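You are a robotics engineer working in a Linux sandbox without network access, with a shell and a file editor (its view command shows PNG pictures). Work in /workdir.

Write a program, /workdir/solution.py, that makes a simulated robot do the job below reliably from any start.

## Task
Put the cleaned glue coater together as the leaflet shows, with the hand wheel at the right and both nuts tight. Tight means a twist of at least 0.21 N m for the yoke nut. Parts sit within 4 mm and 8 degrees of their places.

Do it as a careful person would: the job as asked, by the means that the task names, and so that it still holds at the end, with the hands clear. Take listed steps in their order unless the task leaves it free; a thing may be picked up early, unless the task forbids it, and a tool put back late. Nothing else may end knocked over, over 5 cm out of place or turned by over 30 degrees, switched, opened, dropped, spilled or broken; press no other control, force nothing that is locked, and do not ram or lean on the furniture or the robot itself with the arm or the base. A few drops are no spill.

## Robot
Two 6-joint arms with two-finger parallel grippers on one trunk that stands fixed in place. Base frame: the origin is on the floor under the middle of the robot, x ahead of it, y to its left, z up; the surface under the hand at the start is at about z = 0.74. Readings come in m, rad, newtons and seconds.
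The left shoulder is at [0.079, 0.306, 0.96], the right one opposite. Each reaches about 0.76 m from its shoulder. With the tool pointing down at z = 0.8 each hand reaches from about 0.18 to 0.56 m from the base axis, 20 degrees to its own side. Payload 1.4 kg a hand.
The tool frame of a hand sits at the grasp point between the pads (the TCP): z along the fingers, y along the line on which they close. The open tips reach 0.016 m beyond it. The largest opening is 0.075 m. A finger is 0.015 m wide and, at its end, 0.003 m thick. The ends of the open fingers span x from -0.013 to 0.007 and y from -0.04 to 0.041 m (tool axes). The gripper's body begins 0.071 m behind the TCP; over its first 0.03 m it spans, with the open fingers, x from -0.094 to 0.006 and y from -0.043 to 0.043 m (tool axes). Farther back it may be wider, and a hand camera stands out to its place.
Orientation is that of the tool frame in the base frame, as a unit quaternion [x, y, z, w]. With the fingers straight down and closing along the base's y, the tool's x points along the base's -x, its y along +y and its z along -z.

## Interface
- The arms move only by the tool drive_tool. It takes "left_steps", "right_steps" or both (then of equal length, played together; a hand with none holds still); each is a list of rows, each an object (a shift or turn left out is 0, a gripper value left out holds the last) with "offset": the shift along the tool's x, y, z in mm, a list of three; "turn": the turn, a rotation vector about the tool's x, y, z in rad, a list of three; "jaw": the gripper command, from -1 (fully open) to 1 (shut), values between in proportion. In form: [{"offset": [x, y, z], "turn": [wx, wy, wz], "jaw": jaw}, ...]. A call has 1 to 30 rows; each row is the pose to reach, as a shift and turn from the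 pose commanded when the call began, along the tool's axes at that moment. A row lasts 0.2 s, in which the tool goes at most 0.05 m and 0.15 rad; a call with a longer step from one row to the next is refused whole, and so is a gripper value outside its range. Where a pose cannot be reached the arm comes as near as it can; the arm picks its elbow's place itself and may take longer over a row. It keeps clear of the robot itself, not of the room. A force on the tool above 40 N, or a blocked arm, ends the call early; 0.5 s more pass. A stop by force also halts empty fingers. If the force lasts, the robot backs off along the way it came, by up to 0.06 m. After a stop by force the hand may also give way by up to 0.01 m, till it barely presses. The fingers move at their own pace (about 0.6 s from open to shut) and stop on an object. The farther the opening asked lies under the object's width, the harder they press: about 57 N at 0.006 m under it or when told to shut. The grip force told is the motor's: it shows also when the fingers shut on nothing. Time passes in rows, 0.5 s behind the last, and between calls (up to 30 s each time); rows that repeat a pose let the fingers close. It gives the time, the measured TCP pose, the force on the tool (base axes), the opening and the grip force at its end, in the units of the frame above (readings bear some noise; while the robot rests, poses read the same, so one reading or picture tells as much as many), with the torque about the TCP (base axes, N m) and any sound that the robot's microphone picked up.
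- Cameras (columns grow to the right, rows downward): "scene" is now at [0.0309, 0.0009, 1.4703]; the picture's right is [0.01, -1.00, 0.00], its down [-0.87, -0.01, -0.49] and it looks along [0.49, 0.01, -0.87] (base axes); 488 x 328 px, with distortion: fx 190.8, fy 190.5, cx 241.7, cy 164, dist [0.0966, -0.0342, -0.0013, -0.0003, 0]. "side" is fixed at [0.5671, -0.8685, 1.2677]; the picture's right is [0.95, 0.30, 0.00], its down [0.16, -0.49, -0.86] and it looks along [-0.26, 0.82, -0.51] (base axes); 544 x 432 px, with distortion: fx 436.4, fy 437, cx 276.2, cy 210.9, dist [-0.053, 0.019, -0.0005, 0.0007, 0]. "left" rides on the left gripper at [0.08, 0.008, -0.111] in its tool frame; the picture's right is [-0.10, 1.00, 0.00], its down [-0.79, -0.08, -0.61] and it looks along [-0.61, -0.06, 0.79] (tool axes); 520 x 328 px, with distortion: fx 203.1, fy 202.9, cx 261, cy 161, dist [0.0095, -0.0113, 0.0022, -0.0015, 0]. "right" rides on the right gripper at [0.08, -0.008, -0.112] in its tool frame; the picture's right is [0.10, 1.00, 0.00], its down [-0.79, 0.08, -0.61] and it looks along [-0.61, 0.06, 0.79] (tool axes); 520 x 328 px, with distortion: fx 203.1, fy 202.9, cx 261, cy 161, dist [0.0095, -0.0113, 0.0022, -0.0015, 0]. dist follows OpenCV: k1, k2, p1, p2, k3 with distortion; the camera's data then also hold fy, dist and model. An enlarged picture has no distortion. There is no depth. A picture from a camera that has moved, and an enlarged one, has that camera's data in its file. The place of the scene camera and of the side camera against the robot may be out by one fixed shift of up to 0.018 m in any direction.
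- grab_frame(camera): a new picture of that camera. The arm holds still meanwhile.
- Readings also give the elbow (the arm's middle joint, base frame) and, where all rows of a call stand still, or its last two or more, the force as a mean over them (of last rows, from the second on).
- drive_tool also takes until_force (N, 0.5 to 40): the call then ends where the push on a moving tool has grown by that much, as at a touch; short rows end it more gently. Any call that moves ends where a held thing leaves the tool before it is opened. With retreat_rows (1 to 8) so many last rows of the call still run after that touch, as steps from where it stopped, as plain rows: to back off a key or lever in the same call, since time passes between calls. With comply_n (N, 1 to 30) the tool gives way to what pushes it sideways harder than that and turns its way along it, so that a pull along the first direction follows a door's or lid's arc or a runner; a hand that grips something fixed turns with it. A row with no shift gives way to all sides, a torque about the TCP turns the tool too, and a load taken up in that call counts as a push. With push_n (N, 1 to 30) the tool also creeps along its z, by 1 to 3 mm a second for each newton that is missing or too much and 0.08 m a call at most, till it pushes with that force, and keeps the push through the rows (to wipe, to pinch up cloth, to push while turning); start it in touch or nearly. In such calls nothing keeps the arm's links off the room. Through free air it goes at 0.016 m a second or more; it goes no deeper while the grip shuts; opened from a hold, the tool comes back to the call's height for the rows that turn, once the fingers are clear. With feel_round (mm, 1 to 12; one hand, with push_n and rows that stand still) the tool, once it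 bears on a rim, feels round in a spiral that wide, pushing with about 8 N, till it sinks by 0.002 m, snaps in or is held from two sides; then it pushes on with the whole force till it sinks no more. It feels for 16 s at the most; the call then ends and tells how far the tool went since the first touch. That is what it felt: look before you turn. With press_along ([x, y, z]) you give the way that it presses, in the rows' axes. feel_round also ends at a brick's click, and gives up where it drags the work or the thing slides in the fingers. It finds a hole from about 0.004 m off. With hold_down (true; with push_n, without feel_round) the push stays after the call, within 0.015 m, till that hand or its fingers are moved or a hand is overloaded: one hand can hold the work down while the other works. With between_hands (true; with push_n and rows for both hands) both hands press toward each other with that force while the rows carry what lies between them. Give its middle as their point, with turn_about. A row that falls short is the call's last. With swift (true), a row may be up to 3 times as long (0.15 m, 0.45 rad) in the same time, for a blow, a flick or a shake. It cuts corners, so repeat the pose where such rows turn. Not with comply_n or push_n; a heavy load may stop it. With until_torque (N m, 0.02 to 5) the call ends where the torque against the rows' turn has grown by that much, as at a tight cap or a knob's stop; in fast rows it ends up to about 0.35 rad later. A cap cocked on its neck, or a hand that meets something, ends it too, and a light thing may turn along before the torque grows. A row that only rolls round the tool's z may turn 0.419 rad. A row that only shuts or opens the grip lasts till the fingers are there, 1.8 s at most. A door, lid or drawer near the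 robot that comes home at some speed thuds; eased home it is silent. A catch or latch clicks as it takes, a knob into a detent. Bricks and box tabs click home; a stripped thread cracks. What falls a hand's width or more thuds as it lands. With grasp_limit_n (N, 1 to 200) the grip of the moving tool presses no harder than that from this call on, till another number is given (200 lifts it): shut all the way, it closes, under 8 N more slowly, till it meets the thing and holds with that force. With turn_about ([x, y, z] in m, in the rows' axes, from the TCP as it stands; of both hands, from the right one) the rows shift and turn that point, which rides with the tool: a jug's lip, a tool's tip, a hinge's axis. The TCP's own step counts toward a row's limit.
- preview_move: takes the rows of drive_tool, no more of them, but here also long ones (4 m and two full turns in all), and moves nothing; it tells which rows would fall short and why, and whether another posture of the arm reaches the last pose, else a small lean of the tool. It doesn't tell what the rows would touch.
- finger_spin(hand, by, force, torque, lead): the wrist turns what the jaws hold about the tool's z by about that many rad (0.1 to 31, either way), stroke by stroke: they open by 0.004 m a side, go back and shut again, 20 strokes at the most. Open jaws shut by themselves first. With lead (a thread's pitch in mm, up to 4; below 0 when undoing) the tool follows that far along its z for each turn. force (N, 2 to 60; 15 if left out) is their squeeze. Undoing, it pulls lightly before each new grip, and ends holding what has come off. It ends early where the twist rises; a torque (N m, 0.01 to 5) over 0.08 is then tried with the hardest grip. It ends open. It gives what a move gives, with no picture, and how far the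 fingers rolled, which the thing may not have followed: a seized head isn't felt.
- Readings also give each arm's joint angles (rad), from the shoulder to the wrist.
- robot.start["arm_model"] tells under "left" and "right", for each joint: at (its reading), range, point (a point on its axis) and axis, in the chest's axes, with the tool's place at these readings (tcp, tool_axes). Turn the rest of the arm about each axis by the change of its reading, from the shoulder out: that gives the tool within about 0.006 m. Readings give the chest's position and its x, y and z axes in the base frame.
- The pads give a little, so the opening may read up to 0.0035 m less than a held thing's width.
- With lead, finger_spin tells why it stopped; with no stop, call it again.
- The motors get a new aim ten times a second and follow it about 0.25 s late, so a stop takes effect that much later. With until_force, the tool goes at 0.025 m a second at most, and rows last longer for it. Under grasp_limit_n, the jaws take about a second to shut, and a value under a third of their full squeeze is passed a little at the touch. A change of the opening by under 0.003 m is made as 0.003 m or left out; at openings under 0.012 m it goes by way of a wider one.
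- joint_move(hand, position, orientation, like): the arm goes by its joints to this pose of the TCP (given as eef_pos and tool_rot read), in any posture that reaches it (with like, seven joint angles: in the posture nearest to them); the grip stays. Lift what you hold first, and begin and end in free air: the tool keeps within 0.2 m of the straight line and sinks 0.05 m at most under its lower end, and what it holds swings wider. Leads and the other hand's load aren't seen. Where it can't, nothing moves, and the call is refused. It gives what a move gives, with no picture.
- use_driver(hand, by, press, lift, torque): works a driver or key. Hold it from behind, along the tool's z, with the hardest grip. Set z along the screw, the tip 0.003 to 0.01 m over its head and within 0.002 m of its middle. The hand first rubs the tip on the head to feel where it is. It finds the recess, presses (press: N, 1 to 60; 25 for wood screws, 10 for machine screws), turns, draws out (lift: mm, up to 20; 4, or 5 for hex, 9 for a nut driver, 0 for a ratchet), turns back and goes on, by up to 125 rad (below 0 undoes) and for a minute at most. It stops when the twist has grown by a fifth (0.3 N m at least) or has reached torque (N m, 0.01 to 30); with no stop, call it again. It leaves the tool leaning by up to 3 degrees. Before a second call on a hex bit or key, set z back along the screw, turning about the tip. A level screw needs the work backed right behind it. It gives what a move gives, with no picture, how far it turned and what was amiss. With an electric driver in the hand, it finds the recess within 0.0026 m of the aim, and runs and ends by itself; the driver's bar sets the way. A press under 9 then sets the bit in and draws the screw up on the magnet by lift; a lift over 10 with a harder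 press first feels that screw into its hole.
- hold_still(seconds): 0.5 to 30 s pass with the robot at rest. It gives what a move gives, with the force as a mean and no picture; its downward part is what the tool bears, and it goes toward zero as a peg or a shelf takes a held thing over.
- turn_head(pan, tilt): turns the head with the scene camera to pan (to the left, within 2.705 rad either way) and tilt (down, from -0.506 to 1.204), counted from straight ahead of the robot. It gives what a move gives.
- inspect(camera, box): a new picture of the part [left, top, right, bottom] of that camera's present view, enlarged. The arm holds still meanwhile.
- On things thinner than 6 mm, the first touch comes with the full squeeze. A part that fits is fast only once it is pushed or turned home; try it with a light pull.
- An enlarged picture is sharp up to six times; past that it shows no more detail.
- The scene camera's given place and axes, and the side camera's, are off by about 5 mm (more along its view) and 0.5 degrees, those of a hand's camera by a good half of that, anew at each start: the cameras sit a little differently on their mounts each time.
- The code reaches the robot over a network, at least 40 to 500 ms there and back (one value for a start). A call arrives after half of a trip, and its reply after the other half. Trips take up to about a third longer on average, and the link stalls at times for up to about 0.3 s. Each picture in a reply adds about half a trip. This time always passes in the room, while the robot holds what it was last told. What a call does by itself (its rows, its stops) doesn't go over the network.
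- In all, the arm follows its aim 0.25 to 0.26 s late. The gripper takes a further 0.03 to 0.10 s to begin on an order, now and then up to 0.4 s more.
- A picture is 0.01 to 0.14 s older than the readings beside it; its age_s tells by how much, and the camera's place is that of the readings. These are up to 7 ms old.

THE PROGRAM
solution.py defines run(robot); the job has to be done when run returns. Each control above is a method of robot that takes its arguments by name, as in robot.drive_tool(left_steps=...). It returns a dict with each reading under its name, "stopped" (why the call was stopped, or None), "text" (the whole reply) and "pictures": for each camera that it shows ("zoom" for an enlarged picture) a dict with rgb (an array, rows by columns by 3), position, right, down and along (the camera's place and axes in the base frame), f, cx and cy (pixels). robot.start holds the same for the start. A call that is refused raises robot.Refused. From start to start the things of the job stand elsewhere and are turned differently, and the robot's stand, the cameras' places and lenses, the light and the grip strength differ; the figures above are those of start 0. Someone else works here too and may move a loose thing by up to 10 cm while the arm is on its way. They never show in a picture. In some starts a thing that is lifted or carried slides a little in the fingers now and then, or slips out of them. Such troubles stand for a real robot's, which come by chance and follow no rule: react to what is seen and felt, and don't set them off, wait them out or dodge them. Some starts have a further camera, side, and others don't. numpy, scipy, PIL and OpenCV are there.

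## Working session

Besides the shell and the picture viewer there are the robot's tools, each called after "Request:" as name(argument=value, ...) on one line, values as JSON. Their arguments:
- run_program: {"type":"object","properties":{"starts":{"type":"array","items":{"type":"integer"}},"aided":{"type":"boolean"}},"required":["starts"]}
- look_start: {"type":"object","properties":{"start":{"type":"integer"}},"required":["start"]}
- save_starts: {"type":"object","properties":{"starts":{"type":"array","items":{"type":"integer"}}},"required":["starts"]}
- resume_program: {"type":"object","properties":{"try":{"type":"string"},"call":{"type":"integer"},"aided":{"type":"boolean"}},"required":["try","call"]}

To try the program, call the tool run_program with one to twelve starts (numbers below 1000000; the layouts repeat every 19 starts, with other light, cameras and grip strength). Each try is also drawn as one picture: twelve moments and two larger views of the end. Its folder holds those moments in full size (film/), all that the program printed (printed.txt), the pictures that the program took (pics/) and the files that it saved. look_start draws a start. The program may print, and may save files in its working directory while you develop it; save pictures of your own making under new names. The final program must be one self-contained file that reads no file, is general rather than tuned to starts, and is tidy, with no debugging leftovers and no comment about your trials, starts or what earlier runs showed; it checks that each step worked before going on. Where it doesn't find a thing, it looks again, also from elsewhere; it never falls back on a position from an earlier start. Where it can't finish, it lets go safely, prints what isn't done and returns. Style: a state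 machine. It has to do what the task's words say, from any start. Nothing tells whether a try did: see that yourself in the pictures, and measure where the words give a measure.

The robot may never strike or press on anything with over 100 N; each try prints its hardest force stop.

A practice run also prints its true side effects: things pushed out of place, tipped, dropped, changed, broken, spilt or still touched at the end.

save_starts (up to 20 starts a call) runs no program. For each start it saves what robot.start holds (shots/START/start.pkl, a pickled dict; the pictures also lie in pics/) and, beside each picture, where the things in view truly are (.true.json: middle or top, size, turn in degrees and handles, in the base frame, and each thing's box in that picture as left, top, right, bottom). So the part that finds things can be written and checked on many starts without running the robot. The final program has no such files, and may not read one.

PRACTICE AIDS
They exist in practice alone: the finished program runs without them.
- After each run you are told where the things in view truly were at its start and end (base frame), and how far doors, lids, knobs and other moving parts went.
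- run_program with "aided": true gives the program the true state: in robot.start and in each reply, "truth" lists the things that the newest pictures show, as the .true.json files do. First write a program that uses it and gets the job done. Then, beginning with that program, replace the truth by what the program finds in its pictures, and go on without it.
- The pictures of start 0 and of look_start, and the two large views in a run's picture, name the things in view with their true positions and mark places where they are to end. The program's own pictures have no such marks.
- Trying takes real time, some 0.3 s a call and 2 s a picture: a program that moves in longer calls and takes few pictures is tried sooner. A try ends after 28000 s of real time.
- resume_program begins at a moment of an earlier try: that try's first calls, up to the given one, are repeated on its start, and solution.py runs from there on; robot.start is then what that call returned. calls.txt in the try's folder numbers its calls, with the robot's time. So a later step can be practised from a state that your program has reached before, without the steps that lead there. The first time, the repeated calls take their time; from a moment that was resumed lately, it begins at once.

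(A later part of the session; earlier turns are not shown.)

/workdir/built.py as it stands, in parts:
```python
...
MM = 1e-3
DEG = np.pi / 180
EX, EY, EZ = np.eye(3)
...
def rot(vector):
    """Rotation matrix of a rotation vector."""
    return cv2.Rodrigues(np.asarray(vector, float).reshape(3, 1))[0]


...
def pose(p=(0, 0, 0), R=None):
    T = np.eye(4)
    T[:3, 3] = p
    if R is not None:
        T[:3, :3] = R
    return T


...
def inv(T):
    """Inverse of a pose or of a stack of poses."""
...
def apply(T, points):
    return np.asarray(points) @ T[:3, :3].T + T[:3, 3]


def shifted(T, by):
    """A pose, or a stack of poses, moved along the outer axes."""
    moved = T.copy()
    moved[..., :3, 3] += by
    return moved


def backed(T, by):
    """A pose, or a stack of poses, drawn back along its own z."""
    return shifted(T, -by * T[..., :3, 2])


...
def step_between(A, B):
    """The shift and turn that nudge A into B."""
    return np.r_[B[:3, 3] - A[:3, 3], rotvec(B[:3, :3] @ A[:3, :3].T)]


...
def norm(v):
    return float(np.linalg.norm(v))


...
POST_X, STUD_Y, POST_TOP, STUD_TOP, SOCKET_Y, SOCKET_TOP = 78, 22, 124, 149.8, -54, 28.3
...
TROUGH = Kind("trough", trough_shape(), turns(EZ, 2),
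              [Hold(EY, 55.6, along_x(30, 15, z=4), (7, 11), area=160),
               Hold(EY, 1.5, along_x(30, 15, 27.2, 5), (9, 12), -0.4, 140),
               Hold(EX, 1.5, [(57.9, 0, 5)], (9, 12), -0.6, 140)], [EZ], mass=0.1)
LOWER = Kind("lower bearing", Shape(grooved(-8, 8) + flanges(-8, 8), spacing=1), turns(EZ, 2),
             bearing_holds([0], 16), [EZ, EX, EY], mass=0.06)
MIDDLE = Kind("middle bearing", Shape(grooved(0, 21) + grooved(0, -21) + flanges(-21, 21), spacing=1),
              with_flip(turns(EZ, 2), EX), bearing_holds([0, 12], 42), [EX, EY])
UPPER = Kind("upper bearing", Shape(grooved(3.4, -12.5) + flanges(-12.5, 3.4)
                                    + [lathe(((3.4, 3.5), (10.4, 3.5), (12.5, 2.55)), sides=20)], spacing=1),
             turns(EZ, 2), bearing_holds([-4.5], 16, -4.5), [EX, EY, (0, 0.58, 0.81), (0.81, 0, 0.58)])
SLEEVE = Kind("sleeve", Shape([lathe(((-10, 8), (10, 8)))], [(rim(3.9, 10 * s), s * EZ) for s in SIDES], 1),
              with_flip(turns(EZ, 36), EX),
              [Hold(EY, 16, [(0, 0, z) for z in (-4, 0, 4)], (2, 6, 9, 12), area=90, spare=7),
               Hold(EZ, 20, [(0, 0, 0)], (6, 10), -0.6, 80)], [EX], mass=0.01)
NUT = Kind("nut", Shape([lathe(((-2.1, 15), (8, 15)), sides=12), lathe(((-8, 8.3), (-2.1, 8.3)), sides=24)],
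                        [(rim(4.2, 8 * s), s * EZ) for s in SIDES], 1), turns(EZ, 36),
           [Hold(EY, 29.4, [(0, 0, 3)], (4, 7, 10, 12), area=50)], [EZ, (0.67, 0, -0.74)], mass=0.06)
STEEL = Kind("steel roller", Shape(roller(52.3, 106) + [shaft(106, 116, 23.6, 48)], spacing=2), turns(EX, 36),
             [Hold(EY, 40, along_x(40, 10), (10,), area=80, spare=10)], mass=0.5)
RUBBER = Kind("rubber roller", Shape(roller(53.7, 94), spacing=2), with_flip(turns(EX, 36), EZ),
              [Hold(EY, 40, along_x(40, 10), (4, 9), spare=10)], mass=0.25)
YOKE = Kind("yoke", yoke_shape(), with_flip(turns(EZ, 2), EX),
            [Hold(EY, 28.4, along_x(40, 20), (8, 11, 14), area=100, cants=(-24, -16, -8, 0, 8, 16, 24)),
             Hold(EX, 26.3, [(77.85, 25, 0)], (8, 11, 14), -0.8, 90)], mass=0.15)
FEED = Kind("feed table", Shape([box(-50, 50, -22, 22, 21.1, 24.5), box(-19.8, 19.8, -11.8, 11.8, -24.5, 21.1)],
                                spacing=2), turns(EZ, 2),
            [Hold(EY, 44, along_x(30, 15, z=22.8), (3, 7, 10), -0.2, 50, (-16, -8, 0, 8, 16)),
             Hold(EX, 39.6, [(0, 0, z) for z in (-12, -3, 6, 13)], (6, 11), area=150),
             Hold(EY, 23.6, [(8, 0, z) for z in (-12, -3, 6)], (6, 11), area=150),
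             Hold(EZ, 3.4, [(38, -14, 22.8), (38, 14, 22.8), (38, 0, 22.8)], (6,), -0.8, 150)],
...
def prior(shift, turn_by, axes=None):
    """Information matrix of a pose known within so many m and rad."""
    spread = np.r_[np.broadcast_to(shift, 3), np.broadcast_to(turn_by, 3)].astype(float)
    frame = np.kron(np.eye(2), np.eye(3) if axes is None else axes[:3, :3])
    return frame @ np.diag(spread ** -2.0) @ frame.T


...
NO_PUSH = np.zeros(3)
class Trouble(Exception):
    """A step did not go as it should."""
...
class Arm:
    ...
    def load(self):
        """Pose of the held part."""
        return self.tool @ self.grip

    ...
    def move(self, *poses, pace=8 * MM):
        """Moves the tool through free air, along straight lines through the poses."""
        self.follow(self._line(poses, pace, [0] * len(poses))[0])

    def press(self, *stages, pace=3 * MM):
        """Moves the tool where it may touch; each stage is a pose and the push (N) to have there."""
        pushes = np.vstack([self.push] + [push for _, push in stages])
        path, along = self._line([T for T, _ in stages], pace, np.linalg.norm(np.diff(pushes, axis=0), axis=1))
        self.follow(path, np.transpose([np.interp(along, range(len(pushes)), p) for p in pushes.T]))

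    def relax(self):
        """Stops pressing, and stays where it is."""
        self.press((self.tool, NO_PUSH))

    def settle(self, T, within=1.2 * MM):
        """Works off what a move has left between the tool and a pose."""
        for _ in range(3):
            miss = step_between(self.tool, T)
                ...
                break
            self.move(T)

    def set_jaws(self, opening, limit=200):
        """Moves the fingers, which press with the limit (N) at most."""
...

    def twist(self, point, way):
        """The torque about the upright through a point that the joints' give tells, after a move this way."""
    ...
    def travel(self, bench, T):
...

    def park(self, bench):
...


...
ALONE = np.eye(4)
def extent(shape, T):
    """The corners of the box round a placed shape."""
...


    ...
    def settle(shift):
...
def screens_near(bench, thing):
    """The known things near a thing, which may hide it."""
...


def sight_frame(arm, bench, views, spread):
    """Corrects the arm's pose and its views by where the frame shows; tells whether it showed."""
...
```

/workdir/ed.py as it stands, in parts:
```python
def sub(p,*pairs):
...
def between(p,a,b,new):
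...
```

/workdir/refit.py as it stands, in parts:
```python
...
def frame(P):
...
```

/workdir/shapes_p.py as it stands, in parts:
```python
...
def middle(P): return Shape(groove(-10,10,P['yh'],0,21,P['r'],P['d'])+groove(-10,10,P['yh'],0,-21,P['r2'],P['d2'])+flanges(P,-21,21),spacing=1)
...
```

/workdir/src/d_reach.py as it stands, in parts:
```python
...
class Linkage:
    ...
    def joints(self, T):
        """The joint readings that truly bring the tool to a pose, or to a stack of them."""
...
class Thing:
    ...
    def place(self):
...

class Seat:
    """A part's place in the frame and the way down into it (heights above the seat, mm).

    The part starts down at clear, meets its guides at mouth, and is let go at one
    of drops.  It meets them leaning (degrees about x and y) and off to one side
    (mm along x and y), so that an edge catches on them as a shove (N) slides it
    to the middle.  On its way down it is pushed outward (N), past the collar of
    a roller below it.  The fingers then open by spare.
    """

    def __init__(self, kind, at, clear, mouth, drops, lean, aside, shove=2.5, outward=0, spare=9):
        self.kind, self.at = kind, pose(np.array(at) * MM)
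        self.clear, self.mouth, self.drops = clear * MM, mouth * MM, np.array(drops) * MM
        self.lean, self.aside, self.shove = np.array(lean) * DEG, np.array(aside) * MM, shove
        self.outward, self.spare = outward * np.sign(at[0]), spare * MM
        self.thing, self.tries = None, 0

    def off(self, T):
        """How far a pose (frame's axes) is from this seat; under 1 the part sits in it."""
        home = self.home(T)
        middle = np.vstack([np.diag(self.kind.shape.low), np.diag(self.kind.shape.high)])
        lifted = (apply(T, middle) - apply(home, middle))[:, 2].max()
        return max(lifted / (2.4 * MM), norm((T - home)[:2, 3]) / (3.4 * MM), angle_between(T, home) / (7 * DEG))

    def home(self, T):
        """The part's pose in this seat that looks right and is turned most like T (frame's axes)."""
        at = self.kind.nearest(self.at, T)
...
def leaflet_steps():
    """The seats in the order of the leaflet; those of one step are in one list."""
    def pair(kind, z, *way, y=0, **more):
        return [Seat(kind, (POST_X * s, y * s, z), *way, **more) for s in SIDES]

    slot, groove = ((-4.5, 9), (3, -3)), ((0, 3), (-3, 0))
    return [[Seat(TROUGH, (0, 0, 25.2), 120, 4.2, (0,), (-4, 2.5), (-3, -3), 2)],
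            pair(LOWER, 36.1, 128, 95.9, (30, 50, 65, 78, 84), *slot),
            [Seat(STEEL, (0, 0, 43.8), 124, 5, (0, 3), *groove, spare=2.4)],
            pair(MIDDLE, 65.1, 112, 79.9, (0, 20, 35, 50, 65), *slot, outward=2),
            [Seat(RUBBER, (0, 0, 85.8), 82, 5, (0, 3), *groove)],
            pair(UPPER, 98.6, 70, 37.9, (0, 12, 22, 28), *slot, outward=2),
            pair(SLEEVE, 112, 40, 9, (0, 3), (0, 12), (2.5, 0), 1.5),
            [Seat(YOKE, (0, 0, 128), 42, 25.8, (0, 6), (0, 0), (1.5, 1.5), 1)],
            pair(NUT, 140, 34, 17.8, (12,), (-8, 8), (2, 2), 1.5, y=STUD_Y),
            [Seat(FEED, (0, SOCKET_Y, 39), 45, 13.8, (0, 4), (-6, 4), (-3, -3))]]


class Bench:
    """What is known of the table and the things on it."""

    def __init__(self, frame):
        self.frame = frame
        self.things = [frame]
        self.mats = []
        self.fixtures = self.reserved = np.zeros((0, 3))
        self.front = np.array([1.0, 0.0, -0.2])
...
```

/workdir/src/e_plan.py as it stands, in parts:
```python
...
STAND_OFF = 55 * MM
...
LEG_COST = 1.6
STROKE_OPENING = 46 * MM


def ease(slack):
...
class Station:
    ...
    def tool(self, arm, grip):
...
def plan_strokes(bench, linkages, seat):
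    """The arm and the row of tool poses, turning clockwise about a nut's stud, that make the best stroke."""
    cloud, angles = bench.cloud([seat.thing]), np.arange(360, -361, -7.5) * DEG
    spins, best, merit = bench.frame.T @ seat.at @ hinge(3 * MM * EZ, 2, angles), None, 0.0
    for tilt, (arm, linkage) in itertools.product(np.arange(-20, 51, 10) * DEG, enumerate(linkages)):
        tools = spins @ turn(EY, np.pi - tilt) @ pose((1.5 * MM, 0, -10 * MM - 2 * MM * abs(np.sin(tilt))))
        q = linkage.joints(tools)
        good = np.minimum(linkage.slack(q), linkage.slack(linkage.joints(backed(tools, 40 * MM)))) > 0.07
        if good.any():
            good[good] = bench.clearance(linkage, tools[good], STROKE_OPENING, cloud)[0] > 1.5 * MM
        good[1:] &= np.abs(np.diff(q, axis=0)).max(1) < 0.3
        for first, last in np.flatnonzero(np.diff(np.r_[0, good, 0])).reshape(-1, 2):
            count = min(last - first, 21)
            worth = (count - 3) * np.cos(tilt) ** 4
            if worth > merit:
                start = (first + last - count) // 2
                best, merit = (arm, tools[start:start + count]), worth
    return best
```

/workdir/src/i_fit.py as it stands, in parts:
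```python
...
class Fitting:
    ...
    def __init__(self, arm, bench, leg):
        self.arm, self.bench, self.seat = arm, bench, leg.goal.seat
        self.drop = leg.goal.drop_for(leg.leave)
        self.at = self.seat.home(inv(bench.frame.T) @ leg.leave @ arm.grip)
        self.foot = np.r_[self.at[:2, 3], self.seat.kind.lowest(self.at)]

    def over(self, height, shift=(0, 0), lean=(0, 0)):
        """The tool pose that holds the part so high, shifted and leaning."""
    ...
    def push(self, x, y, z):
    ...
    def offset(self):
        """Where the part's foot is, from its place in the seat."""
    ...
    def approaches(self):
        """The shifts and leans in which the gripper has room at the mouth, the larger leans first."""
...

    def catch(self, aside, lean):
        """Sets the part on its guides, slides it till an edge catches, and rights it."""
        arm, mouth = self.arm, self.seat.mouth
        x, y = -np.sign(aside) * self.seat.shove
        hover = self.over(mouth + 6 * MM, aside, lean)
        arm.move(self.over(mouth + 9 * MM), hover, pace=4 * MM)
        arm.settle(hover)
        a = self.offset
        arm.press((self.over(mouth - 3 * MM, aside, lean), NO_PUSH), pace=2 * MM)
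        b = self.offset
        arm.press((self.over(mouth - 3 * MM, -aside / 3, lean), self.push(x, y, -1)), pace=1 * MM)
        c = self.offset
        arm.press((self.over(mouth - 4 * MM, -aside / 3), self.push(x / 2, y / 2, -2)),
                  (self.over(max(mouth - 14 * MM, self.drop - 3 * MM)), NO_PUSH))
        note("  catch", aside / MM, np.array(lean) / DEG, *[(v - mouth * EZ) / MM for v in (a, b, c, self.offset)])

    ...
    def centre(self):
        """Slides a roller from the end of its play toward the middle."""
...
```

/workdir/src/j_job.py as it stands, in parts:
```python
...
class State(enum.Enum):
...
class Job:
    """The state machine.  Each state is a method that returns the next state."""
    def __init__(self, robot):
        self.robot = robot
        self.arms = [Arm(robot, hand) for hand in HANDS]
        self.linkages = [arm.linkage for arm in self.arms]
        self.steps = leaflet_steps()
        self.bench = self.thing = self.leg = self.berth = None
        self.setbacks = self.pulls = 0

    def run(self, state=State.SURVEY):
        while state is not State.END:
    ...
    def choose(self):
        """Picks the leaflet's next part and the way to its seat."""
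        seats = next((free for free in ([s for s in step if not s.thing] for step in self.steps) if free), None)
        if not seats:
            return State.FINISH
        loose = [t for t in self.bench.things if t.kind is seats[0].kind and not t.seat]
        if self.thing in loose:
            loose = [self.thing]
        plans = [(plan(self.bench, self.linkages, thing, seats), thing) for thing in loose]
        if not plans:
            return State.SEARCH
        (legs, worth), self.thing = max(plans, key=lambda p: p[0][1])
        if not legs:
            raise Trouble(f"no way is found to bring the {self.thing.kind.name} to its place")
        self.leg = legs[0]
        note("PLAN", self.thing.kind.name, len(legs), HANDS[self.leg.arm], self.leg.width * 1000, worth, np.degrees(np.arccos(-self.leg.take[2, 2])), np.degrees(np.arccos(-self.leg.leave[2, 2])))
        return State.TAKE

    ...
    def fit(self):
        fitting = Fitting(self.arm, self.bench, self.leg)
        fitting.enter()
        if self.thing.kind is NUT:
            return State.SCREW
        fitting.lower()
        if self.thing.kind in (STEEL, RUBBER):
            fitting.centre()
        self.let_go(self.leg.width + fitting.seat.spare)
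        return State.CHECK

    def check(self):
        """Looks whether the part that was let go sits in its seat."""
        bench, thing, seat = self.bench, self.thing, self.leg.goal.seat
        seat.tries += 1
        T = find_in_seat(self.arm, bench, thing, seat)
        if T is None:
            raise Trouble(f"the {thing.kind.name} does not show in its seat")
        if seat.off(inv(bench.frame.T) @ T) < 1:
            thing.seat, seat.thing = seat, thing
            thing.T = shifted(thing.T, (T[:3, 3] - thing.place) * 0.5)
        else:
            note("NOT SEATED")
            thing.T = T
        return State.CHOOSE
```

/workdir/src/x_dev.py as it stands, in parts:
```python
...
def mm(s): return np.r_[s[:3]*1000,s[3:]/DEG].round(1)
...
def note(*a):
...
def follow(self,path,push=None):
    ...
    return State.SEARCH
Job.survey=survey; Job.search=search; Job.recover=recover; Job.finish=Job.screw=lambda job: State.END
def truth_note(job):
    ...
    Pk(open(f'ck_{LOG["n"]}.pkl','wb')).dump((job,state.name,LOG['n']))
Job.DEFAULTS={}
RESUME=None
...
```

Request:
resume_program(try="021_start11", call=787, aided=true)

```text
start 11: the program ran to its end; ended at 1824 s after 297 calls; force stops 0; side effects: none; picture: runs/023_start11/film.png
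truly, at the start (base frame, m): coater frame middle [0.499, 0.113, 0.814], turned -1.0 degrees; glue trough middle [0.324, 0.551, 0.757], turned 3.0 degrees; feed table middle [0.301, 0.294, 0.773], turned 98.0 degrees; steel roller middle [0.43, 0.382, 0.777], turned -90.0 degrees; rubber roller middle [0.51, 0.393, 0.777], turned -90.0 degrees; yoke middle [0.584, 0.383, 0.761], turned -90.0 degrees; lower bearing middle [0.3, -0.164, 0.757], turned -178.0 degrees; middle bearing middle [0.588, -0.322, 0.77], turned 36.0 degrees; upper bearing middle [0.396, -0.348, 0.759], turned 128.0 degrees; spring sleeve middle [0.289, -0.075, 0.759], turned -49.0 degrees; lower bearing middle [0.439, -0.076, 0.757], turned -44.0 degrees; middle bearing middle [0.331, -0.331, 0.77], turned -35.0 degrees; upper bearing middle [0.419, -0.253, 0.761], turned -153.0 degrees; spring sleeve middle [0.475, -0.231, 0.759], turned -135.0 degrees; yoke nut middle [0.705, -0.155, 0.748], turned 88.0 degrees; yoke nut middle [0.538, -0.195, 0.757], turned 30.0 degrees
truly, at the end (base frame, m): coater frame middle [0.394, 0.046, 0.814], turned -1.0 degrees; glue trough middle [0.394, 0.064, 0.765], turned -1.0 degrees; feed table middle [0.301, 0.294, 0.773], turned 98.0 degrees; steel roller middle [0.404, 0.064, 0.784], turned -1.0 degrees; rubber roller middle [0.394, 0.064, 0.825], turned 0.0 degrees; yoke middle [0.395, 0.063, 0.867], turned 179.0 degrees; lower bearing middle [0.316, 0.065, 0.776], turned 179.0 degrees; middle bearing middle [0.473, 0.064, 0.805], turned 180.0 degrees; upper bearing middle [0.317, 0.065, 0.838], turned 180.0 degrees; spring sleeve middle [0.317, 0.065, 0.851], turned 14.0 degrees; lower bearing middle [0.473, 0.063, 0.776], turned -1.0 degrees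; middle bearing middle [0.317, 0.065, 0.805], turned 0.0 degrees; upper bearing middle [0.472, 0.064, 0.838], turned 0.0 degrees; spring sleeve middle [0.472, 0.063, 0.851], turned 18.0 degrees; yoke nut middle [0.705, -0.155, 0.748], turned 88.0 degrees; yoke nut middle [0.316, 0.043, 0.879], turned 7.0 degrees
```

```bash
cd /workdir; grep -v " grip \| frame " runs/023_start11/notes.txt | sed 's/  */ /g' | cut -d' ' -f2- | cut -c1-120 | tail -n +12
```

```text
stroke 6 -0.03 twist -0.1 0.04 54.6 [-0.009 0.01 ]
nut 0.47 3.95
stroke 7 0.02 twist -0.12 0.07 53.4 [-0.01 0.009]
stroke 8 -0.03 twist -0.14 0.08 53.6 [-0.01 0.009]
stroke 9 -0.02 twist -0.14 0.05 53.1 [-0.01 0.01]
nut 0.51 2.4
stroke 10 -0.02 twist -0.17 0.03 52.7 [-0.01 0.01]
stroke 11 0.01 twist -0.14 0.07 53.3 [-0.011 0.009]
nut 0.72 1.28
stroke 12 -0.05 twist -0.1 0.04 54.0 [-0.01 0.01]
nut 0.75 0.84
stroke 13 -0.03 twist -0.15 0.06 52.8 [-0.012 0.009]
nut 0.68 0.32
step 7.5 0.2 0.05 28.5 [1.5 0.8 1.2] None
step 15.0 0.1 0.06 28.5 [1.4 0.4 0.6] None
step 22.5 0.14 0.07 28.5 [1.6 0.1 0.8] None
step 30.0 0.09 0.04 28.5 [ 2. -0.3 0.5] None
step 37.5 0.18 0.07 28.5 [ 1.3 -0.1 1. ] None
step 45.0 0.13 0.04 28.5 [1.1 0.1 0.9] None
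step 52.5 0.09 0.05 28.1 [ 1. -0.1 0.6] None
step 60.0 0.17 0.04 28.1 [ 1.1 -0.2 1. ] None
step 67.5 0.11 0.07 28.1 [ 0.8 -0.4 0.6] None
step 75.0 0.11 0.04 28.1 [ 0.8 -1. 0.6] None
step 82.5 0.14 0.08 28.1 [ 0.3 -0.1 0.9] None
step 90.0 0.23 0.16 28.1 [-0.1 -0.4 1.6] [58.0]
step 97.5 0.08 0.03 27.4 [-0.4 -0.4 0.5] None
step 105.0 0.32 0.26 27.0 [-1.1 -0.9 1.9] [52.0]
step 107.5 0.37 0.29 27.0 [-0.8 -0.5 2.4] [51.0]
step 110.0 0.4 0.34 27.0 [-1.4 -1.2 2.5] [49.0]
step 112.5 0.4 0.37 27.0 [-1.4 -1. 2.7] [47.0]
step 115.0 0.48 0.44 27.0 [-1.6 -0.5 3.2] [45.0]
step 117.5 0.53 0.49 27.0 [-2.1 -1.4 3.5] [43.0]
step 120.0 0.63 0.59 27.0 [-2. -0.5 4. ] [41.0]
step 122.5 0.69 0.64 27.0 [-2.5 -0.5 4.4] [40.0]
step 125.0 0.77 0.67 27.0 [-2.2 -0.4 5. ] [38.0]
step 127.5 0.79 0.81 27.0 [-2.1 0. 5.1] [36.0]
step 130.0 0.87 0.83 27.0 [-3.2 -0.4 5.7] [35.0]
step 132.5 0.92 0.9 27.0 [-2.2 0.3 5.9] [33.0]
step 135.0 0.99 0.93 27.0 [-3.1 0. 6.4] [31.0]
step 137.5 1.04 1.01 27.0 [-2.9 0.1 6.8] [29.0]
step 140.0 1.09 1.05 27.4 [-3.4 -0.1 7.1] [27.0]
step 142.5 1.18 1.11 27.4 [-3.7 -0.5 7.6] [26.0]
step 145.0 1.16 1.07 27.7 [-4. -0.2 7.5] [25.0]
step 147.5 1.16 1.1 27.7 [-4.3 -0.2 7.4] [25.0]
step 150.0 1.12 1.01 28.1 [-3.8 0.3 7.2] [24.0]
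nut 0.67 0.13
step 7.5 1.0 1.0 27.4 [2.7 0.6 5.7] [24.0]
step 10.0 1.09 1.12 27.4 [2.8 1.7 6.5] [23.0]
step 12.5 1.2 1.08 27.7 [3.3 0.8 7. ] [23.0]
step 15.0 1.28 1.17 27.7 [3.1 0.8 7.6] [22.0]
step 17.5 1.18 1.13 28.1 [ 3.5 -0.2 6.9] [21.0]
step 20.0 1.15 1.02 28.5 [ 3. -0.3 6.8] [21.0]
step 22.5 1.09 1.02 28.5 [ 3.7 -1.3 6.4] [20.0]
step 25.0 0.76 0.67 28.9 [ 3.1 -0.6 4.5] [20.0]
step 27.5 0.76 0.65 28.9 [ 2.8 -1. 4.6] [20.0]
step 30.0 0.75 0.65 28.9 [ 2.6 -0.2 4.6] [19.0]
step 32.5 0.73 0.6 28.9 [ 2.3 -0.1 4.5] [19.0]
step 35.0 0.81 0.69 28.9 [2.2 0.8 5. ] [19.0]
step 37.5 0.71 0.6 28.9 [2.1 0.5 4.5] [19.0]
step 40.0 0.62 0.56 28.5 [1.6 1.5 3.9] [19.0]
step 42.5 0.23 0.11 28.1 [2.1 1.3 1.4] [19.0]
step 50.0 0.43 0.37 27.0 [ 1.6 -0.1 2.6] [19.0]
step 52.5 0.6 0.53 27.0 [2.1 0.1 3.8] [18.0]
step 55.0 0.81 0.74 27.0 [2. 0. 5.2] [18.0]
step 57.5 1.03 0.94 27.0 [ 1.8 -0.1 6.4] [18.0]
step 60.0 1.21 1.14 27.4 [ 2. -0.2 7.7] [17.0]
step 62.5 1.34 1.23 27.4 [ 2.4 -0.2 8.4] [17.0]
step 65.0 1.33 1.21 27.7 [ 1.7 -0.6 8.4] [16.0]
step 67.5 1.27 1.19 28.1 [ 1.6 -1.3 8. ] [16.0]
step 70.0 1.2 1.06 28.1 [ 1.2 -1.4 7.6] [15.0]
step 72.5 1.04 0.98 28.5 [ 0.9 -1.4 6.6] [15.0]
step 75.0 1.07 1.02 28.9 [ 0.5 -2.3 6.7] [14.0]
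step 77.5 0.78 0.64 28.9 [-0.3 -3.3 4.9] [14.0]
step 80.0 0.5 0.42 28.9 [-0.5 -3.6 3.1] [14.0]
step 82.5 0.59 0.52 28.9 [-1.2 -3.9 3.7] [14.0]
step 85.0 0.49 0.44 28.9 [-1.5 -4.6 3. ] [14.0]
step 87.5 0.27 0.23 28.5 [-2.8 -4.1 1.7] [14.0]
step 90.0 0.23 0.2 28.1 [-2.7 -3.4 1.4] [14.0]
step 97.5 0.28 0.23 27.0 [-4.1 -3.9 1.8] [14.0]
step 100.0 0.4 0.36 27.0 [-3.4 -3.7 2.6] [14.0]
step 102.5 0.58 0.53 27.0 [-2.8 -3.5 3.7] [14.0]
step 105.0 0.8 0.74 27.0 [-3.4 -3.2 5.2] [14.0]
step 107.5 1.0 0.93 27.0 [-3. -3.5 6.4] [13.0]
step 110.0 1.04 0.98 27.4 [-4. -3.6 6.8] [13.0]
step 112.5 1.16 1.05 27.4 [-4.3 -3.5 7.6] [13.0]
step 115.0 0.99 0.95 27.7 [-5.6 -3.4 6.6] [12.0]
step 117.5 0.92 0.84 28.1 [-6.3 -2.8 6.2] [12.0]
step 120.0 0.93 0.88 28.1 [-7.3 -2.9 6.2] [12.0]
step 122.5 0.85 0.76 28.5 [-8.1 -2.8 5.8] [11.0]
step 125.0 0.75 0.7 28.5 [-8.1 -2.6 5.3] [11.0]
step 127.5 0.69 0.5 28.5 [-9.1 -2.1 4.9] [11.0]
step 130.0 0.28 0.3 27.4 [-10.2 -0.9 2.6] [11.0]
step 132.5 0.28 0.36 27.0 [-11.3 -0.2 2.7] [11.0]
step 135.0 0.37 0.41 27.0 [-12.1 0.1 3.3] [11.0]
step 137.5 0.39 0.42 26.6 [-12.6 0.5 3.4] [11.0]
step 140.0 0.47 0.41 26.6 [-12.5 0.7 3.9] [11.0]
step 142.5 0.49 0.51 26.2 [-13. 1. 4.] [11.0]
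step 145.0 0.58 0.55 26.2 [-13.5 2.4 4.6] [11.0]
step 147.5 0.58 0.58 26.2 [-13.7 2.4 4.7] [11.0]
step 150.0 0.62 0.54 26.2 [-14. 2.8 4.9] [11.0]
nut 0.47 0.15
step 7.5 0.17 -0.03 27.4 [ 2. -0.3 1.1] None
step 15.0 0.59 0.52 27.0 [ 3. -1.5 3.4] [11.0]
step 17.5 0.8 0.66 27.0 [ 3. -0.8 4.7] [10.0]
step 20.0 1.0 0.88 27.0 [ 2.8 -1.1 5.9] [10.0]
step 22.5 1.2 1.14 27.4 [ 3.5 -1.2 7.1] [10.0]
step 25.0 1.23 1.14 27.4 [ 3.6 -1.1 7.3] [9.0]
step 27.5 1.19 1.07 27.7 [ 3.7 -2. 7.1] [9.0]
step 30.0 1.17 1.07 28.1 [ 3.4 -2.7 7. ] [9.0]
step 32.5 0.94 0.83 28.5 [ 3.1 -3. 5.6] [8.0]
step 35.0 0.74 0.71 28.9 [ 3.4 -4.1 4.3] [8.0]
step 37.5 0.78 0.77 28.9 [ 3.1 -4.9 4.5] [8.0]
step 40.0 0.71 0.64 28.9 [ 2.9 -5.5 4.1] [8.0]
step 42.5 0.6 0.52 28.9 [ 1.5 -5.4 3.6] [8.0]
step 45.0 0.6 0.56 28.5 [ 1.7 -7.2 3.5] [8.0]
step 47.5 0.31 0.3 27.7 [-0.9 -7.4 1.9] [8.0]
step 50.0 0.34 0.35 27.4 [ 0. -8.8 1.9] [8.0]
step 52.5 0.38 0.34 27.0 [-1.4 -8.5 2.3] [8.0]
step 55.0 0.46 0.4 27.0 [-0.4 -9.6 2.6] [8.0]
step 57.5 0.5 0.43 26.6 [ -1. -10. 2.9] [8.0]
step 60.0 0.57 0.51 26.6 [ -0.9 -10.5 3.3] [8.0]
step 62.5 0.62 0.49 26.6 [ -1.7 -10.9 3.6] [8.0]
step 65.0 0.64 0.57 26.6 [ -2. -11.5 3.7] [7.0]
step 67.5 0.66 0.59 26.6 [ -2.5 -11.7 3.9] [7.0]
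step 70.0 0.69 0.62 26.2 [ -3.5 -11.9 4.2] [7.0]
step 72.5 0.01 0.0 22.0 [ -7.1 -12.3 0.2] None
step 80.0 0.17 0.19 20.1 [ -9.1 -12.5 1.4] None
STOPPED stopped in row 3 (right hand): the held thing left the tool; the commanded pose is now the measured one
TROUBLE the right arm was stopped: stopped in row 3 (right hand): the held thing left the tool; the commanded pose is no
```

```bash
cd /workdir; rm src/y_exp.py
cat > /tmp/e4.py <<'EOF'
import sys; sys.path.insert(0,'/workdir')
from ed import *
between('d_reach.py','class Seat:','    def off(self','''class Seat:
    """A part's place in the frame and the way down into it (heights above the seat, mm).

    The part starts down at clear, meets its guides at mouth, and is let go at one
    of drops.  It is first lowered straight, up to pecks times.  Then it meets the
    guides leaning (degrees about x and y) and off to one side (mm along x and y),
    so that an edge catches on them as a shove (N) slides it to the middle.  On its
    way down it is pushed outward (N), past the collar of a roller below it.  The
    fingers then open by spare.
    """

    def __init__(self, kind, at, clear, mouth, drops, pecks, lean, aside, shove=2.5, outward=0, spare=9):
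        self.kind, self.at = kind, pose(np.array(at) * MM)
        self.clear, self.mouth, self.drops = clear * MM, mouth * MM, np.array(drops) * MM
        self.pecks, self.lean, self.aside, self.shove = pecks, np.array(lean) * DEG, np.array(aside) * MM, shove
        self.outward, self.spare = outward * np.sign(at[0]), spare * MM
        self.thing, self.tries = None, 0

''')
between('d_reach.py','    slot, groove =','class Bench','''    slot, groove = (1, (-4.5, 9), (3, -3)), (2, (0, 3), (-3, 0))
    return [[Seat(TROUGH, (0, 0, 25.2), 120, 4.2, (0,), 0, (-4, 2.5), (-3, -3), 2)],
            pair(LOWER, 36.1, 128, 95.9, (30, 50, 65, 78, 84), *slot),
            [Seat(STEEL, (0, 0, 43.8), 124, 5, (0, 3), *groove, spare=2.4)],
            pair(MIDDLE, 65.1, 112, 79.9, (0, 20, 35, 50, 65), *slot, outward=2),
            [Seat(RUBBER, (0, 0, 85.8), 82, 5, (0, 3), *groove)],
            pair(UPPER, 98.4, 70, 38.1, (0, 12, 22, 28), *slot, outward=2),
            pair(SLEEVE, 111.5, 40, 8.5, (0, 2), 4, (0, 12), (2.5, 0), 1),
            [Seat(YOKE, (0, 0, 127.8), 42, 26, (0, 6), 4, (0, 0), (1.5, 1.5), 1)],
            pair(NUT, 140, 34, 17.8, (8.5,), 6, (-8, 8), (2, 2), 1, y=STUD_Y),
            [Seat(FEED, (0, SOCKET_Y, 39), 45, 13.8, (0, 4), 1, (-6, 4), (-3, -3))]]


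''')
sub('i_fit.py',('''        self.foot = np.r_[''','''        if self.seat.kind is SLEEVE:
            pins = [apply(inv(bench.frame.T), t.place) for t in bench.things if t.kind is UPPER]
            self.at[:2, 3] = min(pins, key=lambda pin: norm(pin - self.at[:3, 3]))[:2]
        self.foot = np.r_['''))
between('i_fit.py','    def catch(self',None,'''    def peck(self, shift):
        """Lowers the part straight onto its guides."""
        arm, mouth = self.arm, self.seat.mouth
        hover = self.over(mouth + 3.5 * MM, shift)
        arm.move(hover, pace=2 * MM)
        arm.settle(hover, 0.8 * MM)
        a = self.offset
        arm.press((self.over(mouth - 2 * MM, shift), NO_PUSH),
                  (self.over(max(mouth - 9 * MM, self.drop - 2 * MM), shift), NO_PUSH), pace=1 * MM)
        note("  peck", shift / MM, *[(v - mouth * EZ) / MM for v in (a, self.offset)])

    def catch(self, aside, lean):
        """Sets the part on its guides, slides it till an edge catches, and rights it."""
        arm, mouth = self.arm, self.seat.mouth
        x, y = -np.sign(aside) * self.seat.shove
        hover = self.over(mouth + 6 * MM, aside, lean)
        arm.move(self.over(mouth + 9 * MM), hover, pace=4 * MM)
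        arm.settle(hover)
        arm.press((self.over(mouth - 3 * MM, aside, lean), NO_PUSH), pace=2 * MM)
        arm.press((self.over(mouth - 3 * MM, -aside / 3, lean), self.push(x, y, -1)), pace=1 * MM)
        arm.press((self.over(mouth - 4 * MM, -aside / 3), self.push(x / 2, y / 2, -2)),
                  (self.over(max(mouth - 14 * MM, self.drop - 3 * MM)), NO_PUSH))
        note("  catch", aside / MM, np.array(lean) / DEG, (self.offset - mouth * EZ) / MM)

    def enter(self):
        """Brings the part from above into its guides."""
        arm, seat = self.arm, self.seat
        deep = min(0.55 * seat.mouth, 4 * MM)
        arm.travel(self.bench, self.over(seat.clear))
        self.look(2.5 * MM)
        arm.move(self.over(seat.mouth + 9 * MM))
        for attempt in range(24):
            if attempt % 2 == 0:
                self.look(1 * MM)
            catches, pecks = divmod(attempt, seat.pecks + 1)
            if pecks < seat.pecks:
                self.peck(min(0.35 * attempt, 1.4) * MM * rot(2.4 * attempt * EZ)[0, :2])
            else:
                ways = self.approaches()
                self.catch(*ways[(seat.tries + catches) % len(ways)])
            if seat.mouth - self.offset[2] > deep - 1.5 * MM:
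                arm.relax()
                self.look(1.5 * MM)
                note("  depth", (self.offset - seat.mouth * EZ) / MM, mm(step_between(self.bench.frame.T @ self.at, arm.load))[3:])
                if seat.mouth - self.offset[2] > deep and norm(self.offset[:2]) < 4.5 * MM:
                    return
            arm.press((self.over(seat.mouth + 7 * MM, self.offset[:2]), NO_PUSH))
        raise Trouble(f"the {seat.kind.name} does not go in")

    def lower(self):
        """Takes the part down its guides to where it is let go."""
        arm, seat = self.arm, self.seat
        for force in (1, 2):
            if self.offset[2] > self.drop + 1.7 * force * MM:
                out = self.push(seat.outward * force, 0, 0)
                arm.press((self.over(min(self.offset[2], self.drop + 9 * MM)), out),
                          (self.over(self.drop - 1 * MM), out - 1.5 * force * EZ * (self.drop == 0)), pace=3 * MM)
                note("  down", self.drop / MM, self.offset / MM)
                arm.relax()


class Screwing:
    """A nut on its stud, and the strokes in which an arm turns it."""

    PITCH = 1.25 * MM
    TIGHT = 0.45

    def __init__(self, arm, bench, seat, tools):
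        self.arm, self.bench, self.nut, self.tools = arm, bench, seat.thing, tools
        self.home = bench.frame.T @ seat.at
        self.height = self.nut.place[2] - self.home[2, 3]
        self.advance = self.PITCH * (len(tools) - 1) * STROKE_STEP / (2 * np.pi)
        self.running = [0.12]

    def path(self):
        return self.arm.linkage.joints(shifted(self.tools, max(self.height, 0) * EZ))

    def look(self):
        """Measures how high the nut stands."""
        arm, bench, nut = self.arm, self.bench, self.nut
        nut.T = shifted(self.home, self.height * EZ)
        views = [arm.look(extent(NUT.shape, nut.T), 10 * MM)]
        if sight_frame(arm, bench, views, 2 * MM):
            known = prior((0.6 * MM, 0.6 * MM, 2 * MM), 1 * DEG)
            found = fit(views[:1], [(NUT.shape, ALONE)], nut.T, known, 5 * MM, screens_near(bench, nut))
            note("nut", found.share, (found.T[2, 3] - self.home[2, 3]) / MM)
            if found.share > 0.3:
                self.height = found.T[2, 3] - self.home[2, 3]

    def turn(self, path, first, last):
        """Turns the gripped nut along a part of the stroke; gives the torque beyond that of free running."""
        self.arm.follow(path[first + 1:last + 1], np.tile(-EZ, (last - first, 1)))
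        return -self.arm.twist(self.nut.place, np.sign(path[last] - path[last - 1])) - np.median(self.running)

    def stroke(self):
        """Grips the nut and turns it, near its seat in small steps; tells whether it is tight."""
        arm, path = self.arm, self.path()
        arm.set_jaws(0.0)
        if not 25 * MM < arm.gap < 31 * MM:
            raise Trouble("the nut is not between the fingers")
        at, torque, free = 0, 0.0, int((self.height - 0.9 * MM) / self.advance * (len(path) - 1))
        while at < len(path) - 1 and torque < self.TIGHT:
            until = min(at + 1 if torque > 0.15 else max(free, at + 2), len(path) - 1)
            at, torque = until, self.turn(path, at, until)
            note("  turn", at, torque, self.height / MM, mm(step_between(arm.linkage.tool(path[at]), arm.tool)))
        if free >= at and torque < 0.2:
            self.running.append(torque + np.median(self.running))
        arm.set_jaws(STROKE_OPENING)
        self.height -= self.advance * at / (len(path) - 1)
        return at, torque >= self.TIGHT

    def tighten(self):
        """Runs the nut down and makes it tight."""
        arm, at = self.arm, len(self.tools) // 2
        arm.opening = STROKE_OPENING
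        arm.travel(self.bench, backed(shifted(self.tools[at], self.height * EZ), 40 * MM))
        self.look()
        arm.move(shifted(self.tools[at], self.height * EZ))
        turned = 0.0
        for count in itertools.count(1):
            arm.follow(np.vstack([self.path()[at::-1], self.path()[0]]))
            at, tight = self.stroke()
            turned += self.advance
            if tight or count % 3 == 0 or self.height < 2.5 * MM:
                self.look()
            if tight and self.height < 2 * MM or turned > 20 * MM:
                break
        arm.move(backed(arm.tool, STAND_OFF))
        self.nut.T = shifted(self.home, max(self.height, 0) * EZ)
        if not tight:
            raise Trouble("a nut does not get tight")
''')
sub('e_plan.py',('STROKE_OPENING = 46 * MM\n','STROKE_OPENING = 46 * MM\nSTROKE_STEP = 7.5 * DEG\n'),
 ('np.arange(360, -361, -7.5) * DEG','np.arange(2 * np.pi, -2 * np.pi, -STROKE_STEP)'))
sub('j_job.py',('''        if self.thing.kind is NUT:
            return State.SCREW
        fitting.lower()
        if self.thing.kind in (STEEL, RUBBER):
            fitting.centre()
''','''        fitting.lower()
'''),('''        if seat.off(inv(bench.frame.T) @ T) < 1:
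            thing.seat, seat.thing = seat, thing
            thing.T = shifted(thing.T, (T[:3, 3] - thing.place) * 0.5)
        else:
            note("NOT SEATED")
            thing.T = T
        return State.CHOOSE
''','''        if seat.off(inv(bench.frame.T) @ T) >= 1:
            note("NOT SEATED")
            thing.T = T
            return State.CHOOSE
        thing.seat, seat.thing = seat, thing
        thing.T = shifted(thing.T, (T[:3, 3] - thing.place) * (0.6, 0.6, 1 if thing.kind is NUT else 0.6))
        if thing.kind is NUT:
            self.slack_nuts = [seat] + [t.seat for t in bench.things if t.kind is NUT and t.seat and t is not thing]
        return State.CHOOSE

    def screw(self):
        """Tightens a nut; the first one is tried again after the second."""
        seat = self.slack_nuts[0]
        strokes = plan_strokes(self.bench, self.linkages, seat)
        if not strokes:
            raise Trouble("no arm can turn the nut")
        note("STROKES", strokes[0], len(strokes[1]), np.degrees(np.arccos(-strokes[1][0, 2, 2])))
        self.arms[1 - strokes[0]].park(self.bench)
        Screwing(self.arms[strokes[0]], self.bench, seat, strokes[1]).tighten()
        self.slack_nuts.pop(0)
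        return State.CHOOSE
'''),('''        self.setbacks = self.pulls = 0
''','''        self.setbacks = self.pulls = 0
        self.slack_nuts = []
'''),('''        seats = next((free''','''        if self.slack_nuts:
            return State.SCREW
        seats = next((free'''))
sub('d_reach.py',('''        lifted = (apply(T, middle) - apply(home, middle))[:, 2].max()
''','''        lifted = (apply(T, middle) - apply(home, middle))[:, 2].max() - (8.5 * MM if self.kind is NUT else 0)
'''))
sub('x_dev.py',('Job.finish=Job.screw=','Job.finish='),("Job.DEFAULTS={}","Job.DEFAULTS={'slack_nuts':[]}"))
EOF
python3 /tmp/e4.py; python3 dev.py >/dev/null
```

```text
(no output)
```

```bash
cd /workdir; ls runs/*/pano.pkl; python3 - <<'EOF'
import pickle,cv2,numpy as np
ims=[]
for r in ('014_start4','016_start18'):
    rgb,f,c,T,tr=pickle.load(open(f'/workdir/runs/{r}/pano.pkl','rb')); print(rgb.shape,f,c)
    ims.append(rgb[...,::-1])
cv2.imwrite('/workdir/v/a.png',np.vstack([i[:,:min(j.shape[1] for j in ims)] for i in ims]))
EOF
```

```text
runs/011_start4/pano.pkl
runs/011_start9/pano.pkl
runs/012_start0/pano.pkl
runs/012_start11/pano.pkl
runs/012_start9/pano.pkl
runs/014_start1/pano.pkl
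runs/014_start11/pano.pkl
runs/014_start4/pano.pkl
runs/015_start11/pano.pkl
runs/015_start18/pano.pkl
runs/016_start11/pano.pkl
runs/016_start18/pano.pkl
(938, 1838, 3) 913.5 [919.40497738 407.32204494]
(942, 1845, 3) 995.0 [923.20198511 408.76374725]
```

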